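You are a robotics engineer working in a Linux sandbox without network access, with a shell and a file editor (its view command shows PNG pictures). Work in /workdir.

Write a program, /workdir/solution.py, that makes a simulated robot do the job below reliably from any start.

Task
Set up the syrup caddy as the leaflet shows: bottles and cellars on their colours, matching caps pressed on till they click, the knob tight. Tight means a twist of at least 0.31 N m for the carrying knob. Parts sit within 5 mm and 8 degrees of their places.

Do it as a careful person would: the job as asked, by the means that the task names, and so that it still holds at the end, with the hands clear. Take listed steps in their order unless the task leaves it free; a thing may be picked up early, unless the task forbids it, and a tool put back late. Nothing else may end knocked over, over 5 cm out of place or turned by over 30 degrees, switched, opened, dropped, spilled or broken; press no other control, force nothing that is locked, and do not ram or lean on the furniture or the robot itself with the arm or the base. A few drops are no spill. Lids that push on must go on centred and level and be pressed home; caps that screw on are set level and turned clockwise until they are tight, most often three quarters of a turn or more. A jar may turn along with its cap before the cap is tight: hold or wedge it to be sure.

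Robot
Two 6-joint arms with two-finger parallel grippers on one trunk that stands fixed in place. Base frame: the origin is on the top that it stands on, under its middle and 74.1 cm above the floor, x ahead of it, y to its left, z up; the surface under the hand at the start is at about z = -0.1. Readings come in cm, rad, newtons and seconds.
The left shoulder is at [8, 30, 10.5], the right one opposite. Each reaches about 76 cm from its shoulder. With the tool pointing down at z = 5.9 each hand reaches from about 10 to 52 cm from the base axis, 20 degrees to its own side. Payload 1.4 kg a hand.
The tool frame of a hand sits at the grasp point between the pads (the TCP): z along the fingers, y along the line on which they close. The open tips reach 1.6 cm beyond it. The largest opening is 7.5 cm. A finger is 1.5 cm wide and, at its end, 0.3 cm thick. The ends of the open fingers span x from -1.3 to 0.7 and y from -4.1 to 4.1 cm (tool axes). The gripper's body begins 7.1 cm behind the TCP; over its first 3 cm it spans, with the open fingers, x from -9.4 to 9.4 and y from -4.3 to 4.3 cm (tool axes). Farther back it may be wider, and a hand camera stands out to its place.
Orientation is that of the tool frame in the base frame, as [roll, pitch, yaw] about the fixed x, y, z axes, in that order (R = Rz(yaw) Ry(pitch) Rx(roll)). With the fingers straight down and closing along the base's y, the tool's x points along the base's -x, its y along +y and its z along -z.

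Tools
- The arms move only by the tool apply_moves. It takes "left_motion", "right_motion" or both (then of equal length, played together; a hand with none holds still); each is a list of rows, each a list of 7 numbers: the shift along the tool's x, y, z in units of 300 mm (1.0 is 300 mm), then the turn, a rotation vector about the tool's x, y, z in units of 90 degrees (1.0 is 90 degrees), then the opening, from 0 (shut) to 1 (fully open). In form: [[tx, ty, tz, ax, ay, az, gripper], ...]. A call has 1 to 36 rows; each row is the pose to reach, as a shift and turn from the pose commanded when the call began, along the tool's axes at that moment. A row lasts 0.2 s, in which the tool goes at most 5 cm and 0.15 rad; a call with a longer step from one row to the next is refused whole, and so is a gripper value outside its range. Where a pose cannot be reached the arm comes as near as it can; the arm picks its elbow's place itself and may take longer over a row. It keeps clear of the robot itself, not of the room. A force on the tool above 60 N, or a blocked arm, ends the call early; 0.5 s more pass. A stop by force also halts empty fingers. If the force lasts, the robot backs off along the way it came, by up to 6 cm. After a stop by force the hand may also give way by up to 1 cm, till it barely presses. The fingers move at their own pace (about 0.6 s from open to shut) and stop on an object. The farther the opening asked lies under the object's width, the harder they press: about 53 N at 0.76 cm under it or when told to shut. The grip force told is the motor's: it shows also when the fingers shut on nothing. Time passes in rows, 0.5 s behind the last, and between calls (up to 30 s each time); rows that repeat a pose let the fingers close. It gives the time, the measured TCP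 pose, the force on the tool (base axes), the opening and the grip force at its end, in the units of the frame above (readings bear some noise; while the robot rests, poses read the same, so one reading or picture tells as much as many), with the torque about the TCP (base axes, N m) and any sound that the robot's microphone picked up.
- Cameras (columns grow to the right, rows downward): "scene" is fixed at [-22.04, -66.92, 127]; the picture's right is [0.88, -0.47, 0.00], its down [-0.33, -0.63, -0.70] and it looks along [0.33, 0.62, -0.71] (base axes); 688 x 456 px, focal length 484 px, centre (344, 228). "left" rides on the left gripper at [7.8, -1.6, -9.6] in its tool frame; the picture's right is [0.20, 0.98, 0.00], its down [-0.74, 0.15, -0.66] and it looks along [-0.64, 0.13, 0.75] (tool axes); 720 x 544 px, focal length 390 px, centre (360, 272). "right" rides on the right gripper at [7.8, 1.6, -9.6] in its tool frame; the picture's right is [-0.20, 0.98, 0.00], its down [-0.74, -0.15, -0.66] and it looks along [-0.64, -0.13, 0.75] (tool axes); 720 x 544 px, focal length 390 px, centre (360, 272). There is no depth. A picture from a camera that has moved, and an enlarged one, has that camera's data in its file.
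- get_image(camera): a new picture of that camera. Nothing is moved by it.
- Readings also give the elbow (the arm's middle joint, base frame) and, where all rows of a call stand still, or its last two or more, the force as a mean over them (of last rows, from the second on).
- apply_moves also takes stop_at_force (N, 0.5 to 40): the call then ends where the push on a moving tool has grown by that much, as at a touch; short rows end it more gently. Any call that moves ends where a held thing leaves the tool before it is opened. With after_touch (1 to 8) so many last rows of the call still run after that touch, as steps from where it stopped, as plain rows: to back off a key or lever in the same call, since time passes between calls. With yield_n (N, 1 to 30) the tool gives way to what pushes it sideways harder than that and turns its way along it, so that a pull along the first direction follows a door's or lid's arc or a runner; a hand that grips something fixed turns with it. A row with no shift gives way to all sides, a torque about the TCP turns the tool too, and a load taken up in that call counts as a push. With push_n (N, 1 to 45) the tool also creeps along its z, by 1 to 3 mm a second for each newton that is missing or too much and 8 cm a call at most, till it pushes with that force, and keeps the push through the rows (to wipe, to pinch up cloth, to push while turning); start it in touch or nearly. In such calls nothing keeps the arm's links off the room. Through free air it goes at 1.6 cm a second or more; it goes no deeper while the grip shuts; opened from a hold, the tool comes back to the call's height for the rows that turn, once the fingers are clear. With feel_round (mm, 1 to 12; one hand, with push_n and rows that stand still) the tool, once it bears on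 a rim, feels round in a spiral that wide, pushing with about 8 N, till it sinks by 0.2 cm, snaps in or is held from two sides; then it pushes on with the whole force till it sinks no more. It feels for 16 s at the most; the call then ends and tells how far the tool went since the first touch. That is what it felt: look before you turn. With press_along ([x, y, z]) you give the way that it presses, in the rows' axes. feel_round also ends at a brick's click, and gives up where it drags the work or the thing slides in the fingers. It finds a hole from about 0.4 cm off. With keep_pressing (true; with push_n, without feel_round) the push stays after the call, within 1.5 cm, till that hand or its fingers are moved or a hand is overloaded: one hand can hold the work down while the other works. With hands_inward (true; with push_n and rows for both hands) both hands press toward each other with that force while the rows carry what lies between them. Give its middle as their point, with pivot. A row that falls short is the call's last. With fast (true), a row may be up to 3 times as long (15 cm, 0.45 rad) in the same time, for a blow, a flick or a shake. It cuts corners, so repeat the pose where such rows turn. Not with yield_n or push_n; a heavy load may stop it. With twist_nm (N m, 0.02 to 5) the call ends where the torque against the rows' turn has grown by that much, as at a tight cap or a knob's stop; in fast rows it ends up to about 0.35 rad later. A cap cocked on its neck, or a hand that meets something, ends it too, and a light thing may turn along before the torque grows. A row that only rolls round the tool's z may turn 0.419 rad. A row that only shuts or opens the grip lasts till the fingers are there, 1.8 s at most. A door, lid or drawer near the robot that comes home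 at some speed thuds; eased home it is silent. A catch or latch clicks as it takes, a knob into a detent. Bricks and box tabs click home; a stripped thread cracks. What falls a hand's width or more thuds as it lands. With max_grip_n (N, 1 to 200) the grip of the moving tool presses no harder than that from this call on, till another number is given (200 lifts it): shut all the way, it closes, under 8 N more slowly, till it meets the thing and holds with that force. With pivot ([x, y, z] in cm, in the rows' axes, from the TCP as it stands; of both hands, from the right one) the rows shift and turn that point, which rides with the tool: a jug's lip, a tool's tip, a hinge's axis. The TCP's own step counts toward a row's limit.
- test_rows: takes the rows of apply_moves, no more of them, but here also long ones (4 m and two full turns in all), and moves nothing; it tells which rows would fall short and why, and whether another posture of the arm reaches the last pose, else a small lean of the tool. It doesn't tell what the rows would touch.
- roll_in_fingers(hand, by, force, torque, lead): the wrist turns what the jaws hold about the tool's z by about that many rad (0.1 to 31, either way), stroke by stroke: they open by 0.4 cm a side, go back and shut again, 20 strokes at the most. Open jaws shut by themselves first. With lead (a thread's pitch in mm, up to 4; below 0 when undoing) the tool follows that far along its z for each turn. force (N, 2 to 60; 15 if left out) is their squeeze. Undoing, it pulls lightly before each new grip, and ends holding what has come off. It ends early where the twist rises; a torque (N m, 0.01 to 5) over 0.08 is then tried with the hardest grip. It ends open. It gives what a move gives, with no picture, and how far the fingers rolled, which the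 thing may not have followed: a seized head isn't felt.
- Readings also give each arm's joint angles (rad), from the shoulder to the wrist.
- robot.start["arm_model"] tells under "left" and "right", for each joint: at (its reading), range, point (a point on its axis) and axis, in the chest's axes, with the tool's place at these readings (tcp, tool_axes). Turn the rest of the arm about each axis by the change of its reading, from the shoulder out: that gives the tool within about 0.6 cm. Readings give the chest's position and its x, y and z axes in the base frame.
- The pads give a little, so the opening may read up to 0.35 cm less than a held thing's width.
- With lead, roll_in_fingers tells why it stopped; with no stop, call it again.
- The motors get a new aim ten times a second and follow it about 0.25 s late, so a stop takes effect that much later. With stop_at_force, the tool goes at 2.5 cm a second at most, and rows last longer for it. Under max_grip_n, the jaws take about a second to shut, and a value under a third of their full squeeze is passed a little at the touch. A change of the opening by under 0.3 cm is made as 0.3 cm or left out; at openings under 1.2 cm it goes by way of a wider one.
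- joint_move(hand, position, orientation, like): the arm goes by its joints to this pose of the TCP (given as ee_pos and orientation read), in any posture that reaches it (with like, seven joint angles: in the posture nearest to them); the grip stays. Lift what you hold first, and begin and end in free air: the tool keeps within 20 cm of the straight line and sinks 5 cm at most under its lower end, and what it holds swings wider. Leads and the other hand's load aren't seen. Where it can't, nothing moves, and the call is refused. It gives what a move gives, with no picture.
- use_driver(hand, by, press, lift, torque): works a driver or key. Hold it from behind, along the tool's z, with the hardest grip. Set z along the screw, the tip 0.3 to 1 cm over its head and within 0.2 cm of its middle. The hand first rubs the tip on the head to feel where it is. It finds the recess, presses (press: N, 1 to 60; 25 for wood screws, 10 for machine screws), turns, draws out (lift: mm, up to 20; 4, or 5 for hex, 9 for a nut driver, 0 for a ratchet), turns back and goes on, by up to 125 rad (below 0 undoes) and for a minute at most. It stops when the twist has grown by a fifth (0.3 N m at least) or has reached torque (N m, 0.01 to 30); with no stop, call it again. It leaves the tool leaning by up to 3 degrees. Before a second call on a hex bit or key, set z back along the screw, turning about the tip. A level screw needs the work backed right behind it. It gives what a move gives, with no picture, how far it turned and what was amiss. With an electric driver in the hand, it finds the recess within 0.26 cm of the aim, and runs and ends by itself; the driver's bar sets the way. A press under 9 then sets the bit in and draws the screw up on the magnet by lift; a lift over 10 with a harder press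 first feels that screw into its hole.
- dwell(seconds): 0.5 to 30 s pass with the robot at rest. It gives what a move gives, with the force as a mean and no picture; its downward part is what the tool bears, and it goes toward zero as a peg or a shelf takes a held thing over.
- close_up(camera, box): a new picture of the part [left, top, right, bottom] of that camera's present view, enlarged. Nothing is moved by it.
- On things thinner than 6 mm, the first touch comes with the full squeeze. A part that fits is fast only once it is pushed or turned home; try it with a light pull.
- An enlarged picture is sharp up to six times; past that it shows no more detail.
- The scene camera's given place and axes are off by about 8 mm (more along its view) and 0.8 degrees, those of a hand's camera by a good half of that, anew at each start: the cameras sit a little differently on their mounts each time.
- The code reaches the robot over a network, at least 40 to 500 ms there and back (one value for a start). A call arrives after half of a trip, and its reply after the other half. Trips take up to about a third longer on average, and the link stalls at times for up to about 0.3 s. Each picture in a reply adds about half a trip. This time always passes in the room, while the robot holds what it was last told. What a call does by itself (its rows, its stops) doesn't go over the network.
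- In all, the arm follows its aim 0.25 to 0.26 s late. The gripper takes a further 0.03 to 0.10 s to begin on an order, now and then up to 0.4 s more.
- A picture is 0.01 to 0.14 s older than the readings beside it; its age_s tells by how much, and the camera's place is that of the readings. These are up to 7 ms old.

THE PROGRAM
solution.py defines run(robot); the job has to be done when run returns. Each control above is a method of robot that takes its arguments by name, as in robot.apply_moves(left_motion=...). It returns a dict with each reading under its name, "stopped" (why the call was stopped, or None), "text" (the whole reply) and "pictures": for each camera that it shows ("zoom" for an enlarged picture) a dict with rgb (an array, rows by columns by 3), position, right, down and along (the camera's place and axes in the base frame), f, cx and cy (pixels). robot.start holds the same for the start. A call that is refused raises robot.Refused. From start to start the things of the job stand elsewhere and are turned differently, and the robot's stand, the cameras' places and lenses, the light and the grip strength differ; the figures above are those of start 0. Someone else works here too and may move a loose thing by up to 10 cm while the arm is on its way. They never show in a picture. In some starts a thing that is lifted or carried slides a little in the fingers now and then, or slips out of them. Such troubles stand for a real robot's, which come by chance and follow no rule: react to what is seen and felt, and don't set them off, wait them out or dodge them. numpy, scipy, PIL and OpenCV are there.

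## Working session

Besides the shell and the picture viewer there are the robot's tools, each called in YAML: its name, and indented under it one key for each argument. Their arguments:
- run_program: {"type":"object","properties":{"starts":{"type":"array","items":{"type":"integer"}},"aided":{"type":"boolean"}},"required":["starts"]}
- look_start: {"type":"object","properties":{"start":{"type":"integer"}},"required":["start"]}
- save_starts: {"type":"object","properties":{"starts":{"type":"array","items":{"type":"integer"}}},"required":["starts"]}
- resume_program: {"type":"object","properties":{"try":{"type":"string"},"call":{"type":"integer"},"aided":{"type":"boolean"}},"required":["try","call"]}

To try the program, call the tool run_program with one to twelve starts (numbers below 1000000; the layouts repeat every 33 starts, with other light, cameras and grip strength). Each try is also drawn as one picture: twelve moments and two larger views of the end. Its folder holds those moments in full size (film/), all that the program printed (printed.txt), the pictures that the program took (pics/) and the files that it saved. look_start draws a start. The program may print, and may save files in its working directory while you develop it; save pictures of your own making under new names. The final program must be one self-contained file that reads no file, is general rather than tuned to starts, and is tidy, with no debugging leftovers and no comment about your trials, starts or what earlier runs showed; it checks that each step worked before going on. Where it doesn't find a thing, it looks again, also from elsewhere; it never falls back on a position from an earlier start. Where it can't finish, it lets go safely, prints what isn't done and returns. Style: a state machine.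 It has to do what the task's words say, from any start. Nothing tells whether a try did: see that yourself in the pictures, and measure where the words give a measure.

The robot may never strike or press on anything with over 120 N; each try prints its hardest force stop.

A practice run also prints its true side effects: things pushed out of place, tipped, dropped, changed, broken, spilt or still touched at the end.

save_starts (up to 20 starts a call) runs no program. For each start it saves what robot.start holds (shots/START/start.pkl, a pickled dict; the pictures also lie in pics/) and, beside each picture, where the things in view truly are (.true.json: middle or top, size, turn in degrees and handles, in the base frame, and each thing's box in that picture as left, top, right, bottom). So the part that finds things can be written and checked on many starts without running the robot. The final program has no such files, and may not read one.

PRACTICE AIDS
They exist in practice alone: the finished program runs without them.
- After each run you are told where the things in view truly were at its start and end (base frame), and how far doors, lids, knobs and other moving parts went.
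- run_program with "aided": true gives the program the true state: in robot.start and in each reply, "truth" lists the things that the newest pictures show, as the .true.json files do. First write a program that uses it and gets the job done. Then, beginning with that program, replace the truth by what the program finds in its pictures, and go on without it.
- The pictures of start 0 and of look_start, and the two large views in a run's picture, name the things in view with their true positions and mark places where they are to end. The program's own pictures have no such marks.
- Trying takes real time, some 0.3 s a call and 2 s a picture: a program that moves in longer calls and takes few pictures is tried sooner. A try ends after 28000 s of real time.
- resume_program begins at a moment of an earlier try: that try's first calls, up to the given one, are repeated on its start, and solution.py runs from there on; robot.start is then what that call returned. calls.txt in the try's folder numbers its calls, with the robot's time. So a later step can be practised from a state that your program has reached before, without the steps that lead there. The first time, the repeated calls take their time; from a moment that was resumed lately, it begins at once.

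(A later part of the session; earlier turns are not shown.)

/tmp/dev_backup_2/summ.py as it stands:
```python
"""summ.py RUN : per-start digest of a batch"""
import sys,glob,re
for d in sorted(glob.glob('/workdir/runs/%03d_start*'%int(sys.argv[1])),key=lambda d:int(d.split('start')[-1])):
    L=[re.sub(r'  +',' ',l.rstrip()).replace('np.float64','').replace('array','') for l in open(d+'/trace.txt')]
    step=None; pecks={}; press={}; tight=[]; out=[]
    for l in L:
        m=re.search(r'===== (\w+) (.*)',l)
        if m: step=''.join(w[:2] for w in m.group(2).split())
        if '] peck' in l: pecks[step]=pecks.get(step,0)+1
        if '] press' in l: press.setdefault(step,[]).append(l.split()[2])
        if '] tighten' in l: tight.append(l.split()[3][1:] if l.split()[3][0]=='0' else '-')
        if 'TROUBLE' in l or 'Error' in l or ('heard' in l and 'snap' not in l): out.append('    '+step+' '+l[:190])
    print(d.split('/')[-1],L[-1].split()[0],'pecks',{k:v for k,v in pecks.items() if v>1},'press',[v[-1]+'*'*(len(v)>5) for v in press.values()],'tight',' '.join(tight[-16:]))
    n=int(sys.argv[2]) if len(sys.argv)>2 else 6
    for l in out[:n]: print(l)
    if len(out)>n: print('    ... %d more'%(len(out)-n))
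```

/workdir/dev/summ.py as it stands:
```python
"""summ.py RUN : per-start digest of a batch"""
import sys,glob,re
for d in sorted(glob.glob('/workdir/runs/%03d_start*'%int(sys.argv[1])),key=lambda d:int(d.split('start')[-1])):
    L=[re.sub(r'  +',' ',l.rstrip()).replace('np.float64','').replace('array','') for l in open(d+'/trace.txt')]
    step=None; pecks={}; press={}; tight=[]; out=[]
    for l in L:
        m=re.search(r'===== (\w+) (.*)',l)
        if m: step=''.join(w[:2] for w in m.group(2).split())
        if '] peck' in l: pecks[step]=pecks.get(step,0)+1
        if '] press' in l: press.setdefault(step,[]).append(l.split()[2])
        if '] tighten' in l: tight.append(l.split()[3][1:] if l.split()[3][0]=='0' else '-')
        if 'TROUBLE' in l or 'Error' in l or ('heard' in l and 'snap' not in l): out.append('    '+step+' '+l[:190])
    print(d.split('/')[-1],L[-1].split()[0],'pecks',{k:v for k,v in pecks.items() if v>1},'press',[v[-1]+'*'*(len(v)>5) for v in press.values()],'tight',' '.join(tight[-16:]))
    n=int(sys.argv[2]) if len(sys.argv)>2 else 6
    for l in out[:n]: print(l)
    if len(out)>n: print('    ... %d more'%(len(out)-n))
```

```bash
cd /workdir; ls; ls dev; wc -l dev/p*.py; python dev/summ.py 21 | head -150
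```

```text
dev
pics
runs
shots
solution.py
start0
build.py
common.py
devtools.py
ed.py
mock.py
mont.py
old
p0_geom.py
p1_shapes.py
p2_vision.py
p3_calib.py
p4_scene.py
p5_arm.py
p6_plan.py
p7_job.py
rt.py
shapecal.py
show.py
summ.py
t1.py
t10.py
t2.py
t3.py
t4.py
t5.py
t6.py
t7.py
t8.py
t9.py
tr.sh
x1.py
x2.py
   166 dev/p0_geom.py
   270 dev/p1_shapes.py
   178 dev/p2_vision.py
   191 dev/p3_calib.py
   328 dev/p4_scene.py
   131 dev/p5_arm.py
   317 dev/p6_plan.py
   445 dev/p7_job.py
  2026 total
021_start0 [1281|2266|105] pecks {'grbo': 198} press [] tight .38 .34 .46 .40 .43 .42 .40
    shsp [63|185|46] TROUBLE pick the fingers did not get the short spacer [ 32.3 -26.5 0.3 -154. 0. ]
    shsp [78|224|53] TROUBLE line_up the short spacer does not sit in the fingers as it should [ 25.8 0.8 15.2 155. 1. ]
    shsp [81|226|53] TROUBLE line_up the short spacer does not sit in the fingers as it should [ 25.8 0.9 15.1 155. 1. ]
    shsp [93|252|57] TROUBLE line_up the short spacer does not sit in the fingers as it should [ 25.8 0.8 15.5 154. 0. ]
    shsp [96|254|58] TROUBLE line_up the short spacer does not sit in the fingers as it should [ 25.8 0.8 15.5 154. 0. ]
    shsp [99|256|58] TROUBLE line_up the short spacer does not sit in the fingers as it should [ 25.8 0.8 15.5 154. 0. ]
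    ... 11 more
021_start1 [274|490|182] pecks {} press [] tight 
    No [37|88|9] heard ["right hand out of reach, approached as far as the arm can: row 9 (row 9: the arm would meet the robot's body; short by 0.5 cm and 0.07 rad)"]
    No [38|89|9] heard ["right hand out of reach, approached as far as the arm can: row 1 (row 1: the arm would meet the robot's body; short by 0.4 cm and 0.14 rad)"]
    No [40|92|10] heard ["right hand out of reach, approached as far as the arm can: row 6 (row 6: the arm would meet the robot's body; short by 1.5 cm and 0.07 rad)"]
    No [42|94|11] heard ["right hand out of reach, approached as far as the arm can: row 1 (row 1: the arm would meet the robot's body; short by 0.4 cm and 0.017 rad)"]
    No [46|97|12] heard ['right hand out of reach, approached as far as the arm can: row 2 (row 2: the arm would meet the other arm; short by 0.5 cm and 0.035 rad)']
    No [52|135|46] heard ['right hand out of reach, approached as far as the arm can: row 13 (row 13: joint 6 at its end (1 is at the shoulder); short by 0.6 cm and 0.087 rad)']
    ... 79 more
021_start2 [562|1180|102] pecks {} press ['42', '42', '42', '42'] tight .25 .45 .48 .61
021_start4 [912|1602|130] pecks {'blbo': 75, 'rebo': 2, 'si': 3} press ['20', '20', '20', '12'] tight .20 .51 .49 .57
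    blbo [400|794|77] TROUBLE insert the blue bottle jams on its way in [ 32.2 -14. 1.7 -57. 0. ]
    blbo [462|883|79] TROUBLE insert the blue bottle does not go in [ 32.4 -14. 3.9 -58. 1. ]
    blbo [546|1006|81] TROUBLE insert the blue bottle does not go in [ 32.4 -13.8 3.9 -58. 1. ]
    blbo [648|1162|86] TROUBLE insert the blue bottle jams on its way in [ 31.7 -13.6 1.7 -57. 20. ]
    blbo [654|1168|87] TROUBLE line_up the blue bottle does not sit in the fingers as it should [ 32.1 -13.8 3.2 -56. 23. ]
    blbo [657|1170|87] TROUBLE line_up the blue bottle does not sit in the fingers as it should [ 32.2 -13.8 3.4 -56. 23. ]
021_start5 [630|1296|160] pecks {'shsp': 2} press ['34'] tight .30 .51 .61
    blca [476|963|102] heard ["left hand out of reach, approached as far as the arm can: row 8 (row 8: the arm would meet the robot's body; short by 1.0 cm and 0.0 rad)"]
    blca [477|964|102] heard ["left hand out of reach, approached as far as the arm can: row 1 (row 1: the arm would meet the robot's body; short by 0.4 cm and 0.0 rad)"]
    blca [478|965|102] heard ["left hand out of reach, approached as far as the arm can: row 1 (row 1: the arm would meet the robot's body; short by 0.4 cm and 0.0 rad)"]
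    blca [479|968|102] TROUBLE pick the fingers did not get the blue cap [ 12.3 42.5 -0.4 -101. 0. ]
    blca [492|998|108] heard ["left hand out of reach, approached as far as the arm can: row 3 (row 3: the arm would meet the robot's body; short by 0.5 cm and 0.0 rad)"]
    blca [493|999|108] heard ["left hand out of reach, approached as far as the arm can: row 1 (row 1: the arm would meet the robot's body; short by 0.5 cm and 0.0 rad)"]
    ... 46 more
021_start7 [658|1397|331] pecks {'grbo': 4} press [] tight .22 .28 .38 .43 .51 .53
    whce [116|267|63] heard ['stopped in row 5 (left hand): the held thing left the tool; the commanded pose is now the measured one']
    whce [116|267|63] TROUBLE pick stopped in row 5 (left hand): the held thing left the tool; the commanded pose is now the measured one [ 18.8 17.7 -0.2 -83. 0. ]
    kn [236|498|77] TROUBLE screw the fingers did not get the knob [ 21.1 -9.2 12.9 -162. 0. ]
    kn [240|503|78] TROUBLE pick things are not where they were [ 21.1 -9.2 12.9 -160. 0. ]
    kn [322|672|89] TROUBLE screw the fingers did not get the knob [ 19.8 -10.7 12.6 31. 1. ]
    kn [326|676|90] TROUBLE pick things are not where they were [ 19.8 -10.6 12.6 31. 0. ]
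    ... 91 more
021_start9 [629|1586|231] pecks {} press [] tight .24 .47 .60
    rebo [380|855|75] heard ['stopped in row 5 (left hand): the held thing left the tool; the commanded pose is now the measured one']
    rebo [380|855|75] TROUBLE pick stopped in row 5 (left hand): the held thing left the tool; the commanded pose is now the measured one [ 43.9 38.1 -0.6 -75. 0. ]
    yebo [412|927|84] heard ['stopped in row 6 (left hand): the held thing left the tool; the commanded pose is now the measured one']
    yebo [412|927|84] TROUBLE pick stopped in row 6 (left hand): the held thing left the tool; the commanded pose is now the measured one [ 36.7 20.3 -1.4 -82. 90. ]
    yebo [440|1007|103] TROUBLE pick the yellow bottle was not found [ 36.7 20.3 -1.4 -82. 90. ]
    yebo [466|1084|119] TROUBLE pick the yellow bottle was not found [ 36.7 20.3 -1.4 -82. 90. ]
    ... 15 more
021_start10 [575|1136|115] pecks {'si': 4} press ['27', '27', '20', '42'] tight .20 .18 .26 .41 .36 .46 .50 .58
    blca [461|928|94] TROUBLE pick things are not where they were [ 24.5 23.6 -0.5 -107. 0. ]
021_start11 [584|1164|99] pecks {'shsp': 6, 'grbo': 2, 'si': 3} press ['42', '27', '27', '20'] tight .13 .20 .29 .34 .45 .52 .61
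021_start13 [560|1060|110] pecks {'si': 4} press ['12', '12', '20', '27'] tight .28 .43 .45 .57
021_start14 [244|470|72] pecks {'whce': 11} press [] tight 
    whce [132|312|60] TROUBLE insert the white cellar jams on its way in [ 46.3 -0.8 1.2 -147. 1. ]
    whce [141|322|61] TROUBLE insert the white cellar jams on its way in [ 46.2 -0.7 1.2 -148. 1. ]
    whce [151|334|62] TROUBLE insert the white cellar jams on its way in [ 46.2 -0.7 1.2 -148. 0. ]
    whce [172|368|65] TROUBLE insert the white cellar jams on its way in [ 46.1 -0.8 1.4 -149. 1. ]
    whce [181|379|66] TROUBLE insert the white cellar jams on its way in [ 46.2 -0.7 1.4 -149. 0. ]
    whce [196|399|67] TROUBLE insert the white cellar jams on its way in [ 46.2 -0.7 1.4 -149. 1. ]
    ... 3 more
021_start15 [555|1051|98] pecks {'rebo': 2, 'si': 2} press ['12', '12', '20', '20'] tight .23 .45 .39 .53 .55
```

```bash
cd /workdir/dev; cat p7_job.py
```

```text
from p6_plan import *  # DEV


# ----------------------------------------------------------------- the job

class Job:
    """A state machine: each state is a method that returns the next state."""

    GRIP, HARDEST = 30.0, 200.0     # limits of the grip, N
    PATIENCE = 9                    # setbacks that one part may cause
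    TABLE = np.array([(x, y, 4.5) for x in np.arange(10, 60, 3) for y in np.arange(-60, 57, 3)])

    def __init__(self, robot):
        self.robot, self.scene = robot, Scene(robot.start)
        self.arms = [Arm(robot, hand, self.scene.calibration.models[hand]) for hand in HANDS]
        self.planner = Planner(self.scene, self.arms, robot.start)
        self.calibrated = []                    # the arms whose errors are known
        self.shots = []                         # shots of the table that have yet to be searched
        self.step, self.grasp = None, None
        self.spot = None                        # where the part in hand can be set down
        self.target = None                      # the tool's pose with that part seated
        self.idle_twists = [0.08]               # what the twist reads while the knob turns freely
        self.setbacks = collections.Counter()

    def work(self, state):
        while state:
            checkpoint(self, state.__name__)  # DEV
            if STOP in (state.__name__, self.step and self.step.name): return  # DEV
            try:
                state = state()
            except (Trouble, self.robot.Refused) as trouble:
                print("%s: %s" % (state.__name__, trouble))
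                trace("TROUBLE", state.__name__, trouble, self.step and true_of(self.step.name))  # DEV
                self.setbacks[self.step] += 1
                state = self.recover if self.setbacks[self.step] < self.PATIENCE + 3 else self.report

    @property
    def thing(self):
        return self.scene.things[self.step.name]

    @property
    def arm(self):
        return self.grasp.arm

    def seat(self, step):
        return self.scene.things[step.mate].pose @ step.seat

    def undone(self):
        things = self.scene.things
        return [step for step in STEPS if not things[step.name].placed or step.finish and not things[step.name].fastened]

    def take_turn(self, arm):
        """Give the room to this arm."""
        for other in self.arms:
            if other is not arm:
                self.planner.park(other)
        return arm

    # ----- finding things

    def begin(self):
        """Raise the hands over all that stands on the table, and draw them back."""
        for arm in self.arms:
            raised = shift(*arm.chain.foot) @ turn(2, arm.aim[0]) @ shift(25, 0, 23) @ hand_turn(0, 25 * DEG)
            posture = arm.chain.solve(raised)
            arm.move([posture, posture * (0, 1, 1, 1, 1, 1)], 4.0)
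            arm.restate_aim()
            self.planner.park(arm)
        return self.calibrate

    def scan(self, arm, centre, width, shots):
        """One more shot of the table round a point, of the part that the shots have shown least."""
        weights = np.exp(-0.5 * (((self.TABLE[:, :2] - centre) / width) ** 2).sum(1))
        for shot in shots:
            weights *= 1 - 0.6 * self.planner.sight(arm, shot.camera()[None], self.TABLE, 27)[0]
        wanted = weights > 0.02 * weights.max()
        return self.planner.look(arm, self.TABLE[wanted], weights[wanted], 27, shots[-3:])

    def view(self, arm, things, distance, earlier):
        """A shot of these things, from another side than the earlier shots."""
        points = np.vstack([apply(thing.pose, np.vstack(thing.shape.edges)[::3, :3]) for thing in things])
        return self.planner.look(arm, points, np.ones(len(points)), distance, earlier)

    def calibrate(self):
        """An arm finds the caddy's base and views it from several sides, which shows the arm's errors."""
        caddy, arm = self.scene.caddy, self.take_turn(self.arms[len(self.calibrated)])
        shots, sighted = [], 0
        while sighted < 5:
            if len(shots) > 14:
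                raise Trouble("the caddy's base was not found")
            if caddy.mark and (sighted == len(shots) or len(shots) % 2):
                shots.append(self.view(arm, [caddy], 26, shots))
            else:
                shots.append(self.scan(arm, caddy.pose[:2, 3] if caddy.mark else (30, 0), (8, 11), shots))
            sighted += self.scene.sight_caddy(shots[-1])
        tray = []
        for _ in range(5):
            tray.append(self.scan(arm, caddy.pose[:2, 3] + (7, 25 * np.sign(arm.chain.foot[1])), (10, 8), tray))
        self.shots += shots + tray
        self.calibrated.append(arm)
        return self.survey if self.calibrated == self.arms else self.calibrate

    def look_round(self, centre, width):
        """Three more shots round a point, by the nearest empty hand."""
        arm = min(self.arms, key=lambda arm: np.linalg.norm(arm.chain.foot[:2] - centre) + 30 * bool(arm.load))
        self.take_turn(arm)
        for _ in range(3):
            self.shots.append(self.scan(arm, centre, width, self.shots))
            self.scene.observe(self.shots[-1])

    def haunt(self, thing):
        """Where to look for a thing: where it was last, or else among the others of its tray."""
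        if thing.last_seen is not None:
            return tuple(thing.last_seen[:2, 3])
        company = [other for other in self.scene.resting() if other.rim == thing.rim] or [self.scene.caddy]
        return tuple(np.mean([other.pose[:2, 3] for other in company], 0))

    def survey(self):
        """Search the shots for all that is not known; look again, and farther afield, for the rest."""
        scene = self.scene
        for shot in self.shots:
            if not shot.sightings:
                scene.observe(shot)
        for width in (6, 9, 13, 20, None):
            if self.shots and scene.adrift:
                scene.find_assembly(self.shots)
            if self.shots:
                scene.search_table(scene.missing(), self.shots)
            centres = {self.haunt(thing) for thing in scene.missing()}
            centres |= {tuple(scene.caddy.pose[:2, 3])} if scene.adrift else set()
            if not centres or width is None:
                break
            for centre in centres:
                self.look_round(centre, width)
        self.shots = []
        for thing in scene.things.values():  # DEV
            if thing.last_seen is not None or not self.step: trace("  at", thing.name, thing.mark and np.r_[thing.pose[:3, 3], yaw_of(thing.pose) / DEG], true_of(thing.name))  # DEV
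        self.planner.fence()
        if scene.adrift:
            raise Trouble("the caddy was not found again")
        return self.line_up if self.grasp and self.arm.load else self.next_step

    # ----- moving a part to its seat

    def next_step(self):
        self.step, self.grasp = next(iter(self.undone()), None), None
        return self.pick if self.step else self.finish

    def holds(self):
        return -0.4 < self.arm.width() - self.grasp.width < 0.25 and self.arm.width() > 0.12

    def pick(self):
        """Look at the part from above, take it and lift it."""
        thing = self.thing
        if not thing.mark:
            raise Trouble("the %s was not found" % thing.name)
        grasp = self.grasp = self.planner.plan(self.step, thing)
        trace("grasp", grasp.note, grasp.relay is not None and grasp.relay[:2, 3])  # DEV
        arm = self.take_turn(grasp.arm)
        arm.opening = grasp.width + SLACK
        T = thing.pose @ grasp.taking
        heights = np.linspace(max(grasp.clear, 13 - T[2, 3]), grasp.clear, 8)
        postures = arm.model.joints_for(shift(z=heights) @ T)
        k = np.argmax(np.r_[arm.model.room(postures[:-1]) > 0.03, True])
        self.planner.travel(arm, postures[k])
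        shot = arm.shoot()
        fits = self.scene.observe(shot)
        trace("hover", heights[k], thing in fits and (fits[thing].seen, float(fits[thing].quality)), small_vector(shot.slip))  # DEV
        if not self.scene.review(fits, thing):
            raise Trouble("things are not where they were")
        pose = shot.correction() @ thing.pose
        T = pose @ grasp.taking
        arm.move(arm.line(T, heights[k], 0), 1.5)
        arm.settle(T, PAD, 0.2, 2)
        arm.news = ""
        arm.shut(self.GRIP)
        trace("gripped", arm.width(), grasp.width, arm.reply[arm.hand + "_grasp_force"], arm.miss(T, PAD))  # DEV
        if not self.holds():
            thing.lose(pose)
            raise Trouble("the fingers did not get the %s" % thing.name)
        if thing.placed:
            self.target = shift(z=self.seat(self.step)[2, 3] - thing.pose[2, 3]) @ T
            return self.fastening()
        thing.mark, thing.held = None, True
        arm.load, arm.load_pose = thing, inverse(arm.tool()) @ pose
        self.spot = pose if grasp.relay is None else grasp.relay @ grasp.setting @ inverse(grasp.taking)
        arm.rise(11, 2.0)
        return self.line_up if grasp.relay is None else self.set_down

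    def aim_at_seat(self):
        """Look at the part in the fingers and at its seat; gives the tool's pose with the part seated."""
        arm, thing = self.arm, self.thing
        shot = arm.shoot()
        fit = self.scene.find_load(shot, thing, arm.load_pose)
        if not self.holds() or fit and fit.quality < 0.4:
            raise Trouble("the %s does not sit in the fingers as it should" % thing.name)
        if fit:
            arm.load_pose = arm.model.eye() @ fit.pose
        in_view = inverse(arm.model.eye()) @ arm.load_pose
        if not self.scene.review(self.scene.follow(shot, [(thing.shape, in_view, 0.1)])):
            raise Trouble("the caddy is not where it was")
        arm.load_pose = arm.model.eye() @ in_view
        return shot.correction() @ self.seated_tool()

    def seated_tool(self):
        return self.seat(self.step) @ self.grasp.setting @ inverse(self.grasp.taking) @ inverse(self.arm.load_pose)

    def line_up(self):
        """Carry the part over its seat and bring it in line by sight."""
        arm, hover = self.arm, shift(z=self.step.mouth + HOVER)
        self.take_turn(arm)
        self.planner.travel(arm, arm.model.joints_for(hover @ self.seated_tool()))
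        self.target = self.aim_at_seat()
        arm.settle(hover @ self.target, arm.load_pose[:3, 3], 0.1, 2)
        self.target = self.aim_at_seat()
        return self.insert

    def dab(self, seated, point):
        """Dab the part down lightly, along a spiral if need be, till this point of it has passed the gate.

        Gives the shift on the level at which it did, and by how much the joints trail their aim there."""
        arm, step = self.arm, self.step
        for k in range(8 + 6 * min(self.setbacks[step], 3)):
            aside = shift(*0.8 * step.play * np.sqrt(k) * np.array([np.cos(2.4 * k), np.sin(2.4 * k)]))
            T = aside @ seated
            arm.settle(shift(z=step.gate + 0.35) @ T, point, step.play / 2, 3)
            before = arm.miss(seated, point)  # DEV
            lag = arm.lag()
            arm.move(arm.line(T, step.gate + 0.35, step.gate - 0.6) + lag, 0.25)
            trace("peck", k, aside[:2, 3], before - UP * step.gate, arm.miss(seated, point) - UP * step.gate, arm.force())  # DEV
            if arm.miss(T, point)[2] < step.gate - 0.3:
                return aside, lag
        raise Trouble("the %s does not go in" % step.name)

    def corner_first(self):
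        """Put one corner of the sign into the slot, slide it to the slot's end and stand the sign upright there."""
        arm, step = self.arm, self.step

        def leaning(side, lean, inward):
            corner = self.target @ arm.load_pose @ shift(x=side * self.thing.shape.high[0])
            return corner @ shift(x=-side * inward) @ turn(1, side * lean) @ inverse(corner) @ self.target

        def ease(side):
            q = arm.line(leaning(side, SIGN_LEAN, 0.0), step.gate + 1, step.gate - 0.6)
            return min(self.planner.clearance(arm, q, self.grasp.width).min(), 20 * arm.model.room(q).min())

        side = max((-1, 1), key=ease)
        trace("corner", side, ease(1), ease(-1))  # DEV
        aside, lag = self.dab(leaning(side, SIGN_LEAN, 0.5), apply(arm.load_pose, (side * self.thing.shape.high[0], 0, 0)))
        poses = leaning(side, SIGN_LEAN * np.array([1, 0.5, 0, 0]), np.array([-0.45, -0.45, -0.45, 0]))
        arm.move(arm.model.joints_for(shift(z=step.gate - 0.6) @ aside @ poses) + lag, 0.4)
        trace("stood", arm.miss(self.target, arm.load_pose[:3, 3]) - UP * step.gate, arm.force())  # DEV
        return aside, lag

    def insert(self):
        """Get the part through its gate and lower it."""
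        arm, step, foot = self.arm, self.step, self.arm.load_pose[:3, 3]
        aside, lag = self.corner_first() if step.name == "sign" else self.dab(self.target, foot)
        self.target = aside @ self.target
        arm.move(arm.line(self.target, step.gate - 0.6, self.grasp.slide) + lag, 0.8)
        trace("down", self.grasp.slide, arm.miss(self.target, foot), arm.force())  # DEV
        height = max(arm.miss(self.target, foot)[2], 0.0)
        if height > self.grasp.slide + 0.6 and not step.finish:
            raise Trouble("the %s jams on its way in" % step.name)
        self.thing.rests_at(shift(z=height * bool(step.finish)) @ self.seat(step), 0.1, 1.5, (0.1, 0.7))
        self.thing.placed, self.thing.fastened, arm.load = True, False, None
        return self.fastening()

    def fastening(self):
        return {"screw": self.screw, "press": self.press, None: self.release}[self.step.finish]

    def arc(self, start, end, height):
        """The joint angles that turn the knob clockwise between two angles, so far over its seat."""
        axis = shift(*apply(self.target, PAD))
        turns = turn(2, -np.linspace(start, end, 9))
        return self.arm.model.joints_for(shift(z=height) @ axis @ turns @ inverse(axis) @ self.target)

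    def slacken(self, height):
        """Stop twisting and pressing the knob; gives the angle that the hand has got to."""
        angle = -yaw_of(self.arm.tool() @ inverse(self.target))
        self.arm.move(self.arc(angle, angle, height), 1.0)
        return angle

    def regrip(self, angle, height):
        """Let go of the knob, turn the hand back from this angle and take hold again with the hardest grip."""
        self.arm.open(self.grasp.width + SLACK)
        self.arm.move(self.arc(angle, 0, height), 4.0)
        self.arm.shut(self.HARDEST)
        if not self.holds():
            raise Trouble("the fingers did not get the knob")

    def twist(self):
        """The twist on the knob, without what the joints' friction adds to it."""
        return self.arm.twist() - np.median(self.idle_twists)

    def screw(self):
        """Run the knob down its thread, stroke by stroke, and feel for the moment when it bears on the spacer."""
        arm, knob, seat = self.arm, self.thing, self.seat(self.step)
        height = knob.pose[2, 3] - seat[2, 3]
        arm.shut(self.HARDEST)
        for _ in range(48):
            angles = np.linspace(0, STROKE, 2 if height > 0.22 else 5)
            for start, end in zip(angles, angles[1:]):
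                arm.move(arm.pressing(self.arc(start, end, height), 2.0), 3.5)
                trace("stroke", self.twist() < 0.17, height, arm.miss(self.target, PAD), arm.twist(), arm.force(), arm.width())  # DEV
                if self.twist() > 0.17:
                    self.regrip(self.slacken(height), height)
                    return self.tighten
                self.idle_twists.append(arm.twist())
            height = max(height - THREAD_PITCH * STROKE / (2 * np.pi), 0.0)
            knob.rests_at(shift(z=height) @ seat, 0.1, 1.5, (0.1, 0.7))
            self.regrip(STROKE, height)
        raise Trouble("the knob does not get tight")

    def tighten(self):
        """Turn the knob on in small steps, pressing the caddy onto the table, till the twist is well over the mark."""
        arm, twists, best = self.arm, [0.0], 0.0
        height = self.thing.pose[2, 3] - self.seat(self.step)[2, 3]
        push = (9.0, 18.0, 3.0)[self.setbacks[self.step] % 3]
        angles = np.linspace(0, STROKE, 21)
        for start, end in zip(angles, angles[1:]):
            arm.move(arm.pressing(self.arc(start, end, height), push), 0.5)
            twists.append(self.twist())
            trace("tighten", end / DEG, twists[-1], arm.miss(self.target, PAD), arm.force(), arm.lag()[3:] / DEG, arm.width())  # DEV
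            best = max(best, np.mean(twists[-2:]))
            if best > TIGHT + 0.19 or len(twists) > 7 and sum(twists[-3:]) < sum(twists[-6:-3]) + 0.15:
                break
        angle = self.slacken(height)
        if best < 0.12:
            self.regrip(angle, height)
            return self.screw
        if best < TIGHT + 0.07:
            raise Trouble("the knob took only %.2f N m" % best)
        print("The knob is tight: %.2f N m." % best)
        self.thing.fastened = True
        return self.release

    def bear_down(self, T):
        """Press straight down at this pose, harder and harder; True once the cap has clicked."""
        arm, posture = self.arm, self.arm.model.joints_for(T)
        for force in (12, 20, 27, 34, 42, 49):
            arm.move(arm.pressing([posture], force), 0.5)
            trace("press", force, arm.miss(T, PAD), small_vector(arm.tool() @ inverse(T))[3:] / DEG, arm.force(), arm.width())  # DEV
            clicked = "snap" in arm.news or "click" in arm.news
            if clicked:
                break
        arm.move([posture], 1.0)
        return clicked

    def press(self):
        """Press the cap home as it is held or, if the pads slide, with the fingertips on its top."""
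        arm, cap = self.arm, self.thing
        arm.shut(self.HARDEST)
        cap.fastened = self.bear_down(self.target)
        if not cap.fastened:
            on_top = shift(z=1.75 - apply(self.grasp.taking, PAD)[2]) @ self.target @ shift(z=PAD[2] - FINGER[0][0])
            arm.open(self.grasp.width + SLACK)
            arm.move(arm.line(on_top, 0.8, 0.8), 1.0)
            arm.open(2.2)
            arm.settle(shift(z=0.3) @ on_top, PAD, 0.1, 2)
            cap.fastened = cap.placed = self.bear_down(on_top)
            arm.rise(0.8)
        if not cap.fastened:
            raise Trouble("the %s did not click" % cap.name)
        cap.rests_at(self.seat(self.step), 0.1, 1.5, (0.1, 0.7))
        return self.release

    def let_go(self):
        arm = self.arm
        arm.open(self.grasp.width + SLACK)
        over_post = np.linalg.norm((arm.tool() - self.scene.caddy.pose)[:2, 3]) < 2.5
        arm.rise(max(self.grasp.clear, POST_TOP + 4.5 - arm.tool()[2, 3] if over_post else 0))

    def release(self):
        self.let_go()
        self.scene.unsettle(*((0.3, 5.0) if self.step.finish == "screw" else (0.1, 1.0)))
        return self.check

    def check(self):
        """See that the part sits on its seat, from another side if need be."""
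        thing, shots = self.thing, [self.arm.shoot()]
        while True:
            fits = self.scene.follow(shots[-1])
            offset = inverse(self.seat(self.step)) @ thing.pose
            trace("check", thing in fits and (fits[thing].seen, float(fits[thing].quality)), offset[:3, 3], lean_of(offset) / DEG, true_of(thing.name), true_of("caddy"))  # DEV
            if not self.scene.review(fits):
                raise Trouble("the caddy is not where it was")
            if thing in fits and fits[thing].quality > Scene.GOOD:
                if np.linalg.norm(offset[:3, 3]) < 0.45 and lean_of(offset) < 7 * DEG:
                    return self.next_step
            if len(shots) == 4:
                thing.lose(thing.pose)
                raise Trouble("the %s is not on its seat" % thing.name)
            shots.append(self.view(self.arm, [thing], 16, shots))

    # ----- setbacks and the end

    def set_down(self):
        """Stand the part in the fingers on a free spot."""
        arm, thing = self.take_turn(self.arm), self.thing
        T = self.spot @ inverse(arm.load_pose)
        self.planner.travel(arm, arm.line(T, 3, 0)[0])
        arm.move(arm.line(T, 3, -0.2), 0.6)
        thing.rests_at(self.spot, 0.3, 3, (0.15, 1.0))
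        self.let_go()
        return self.next_step if self.setbacks[self.step] < self.PATIENCE else self.finish

    def recover(self):
        """Get the hand clear, see whether it still holds its part, and go on from there."""
        weary = self.setbacks[self.step] >= self.PATIENCE
        if self.grasp:
            arm = self.arm
            if arm.load and ("left the tool" in arm.news or not self.holds()):
                arm.load.lose(arm.tool() @ arm.load_pose)
                arm.load = None
            if arm.load:
                foot = (arm.tool() @ arm.load_pose)[2, 3]
                arm.rise(max(self.seat(self.step)[2, 3] + self.step.mouth + 2 * HOVER - foot, 1.0))
                if weary or self.setbacks[self.step] % 3 == 0:
                    return self.set_down
            else:
                self.let_go()
                self.grasp = None
        if weary:
            return self.finish
        return self.survey if self.calibrated == self.arms else self.calibrate

    def finish(self):
        """Take the hands away."""
        self.grasp = None
        for arm in self.arms:
            self.planner.park(arm)
        return self.report

    def report(self):
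        for step in self.undone():
            state = "is not fastened" if self.scene.things[step.name].placed else "is not in its place"
            print("Not done: the %s %s." % (step.name, state))
        if not self.undone():
            print("The caddy is set up.")


def run(robot):
    job = Job(robot)
    job.work(job.begin)
```

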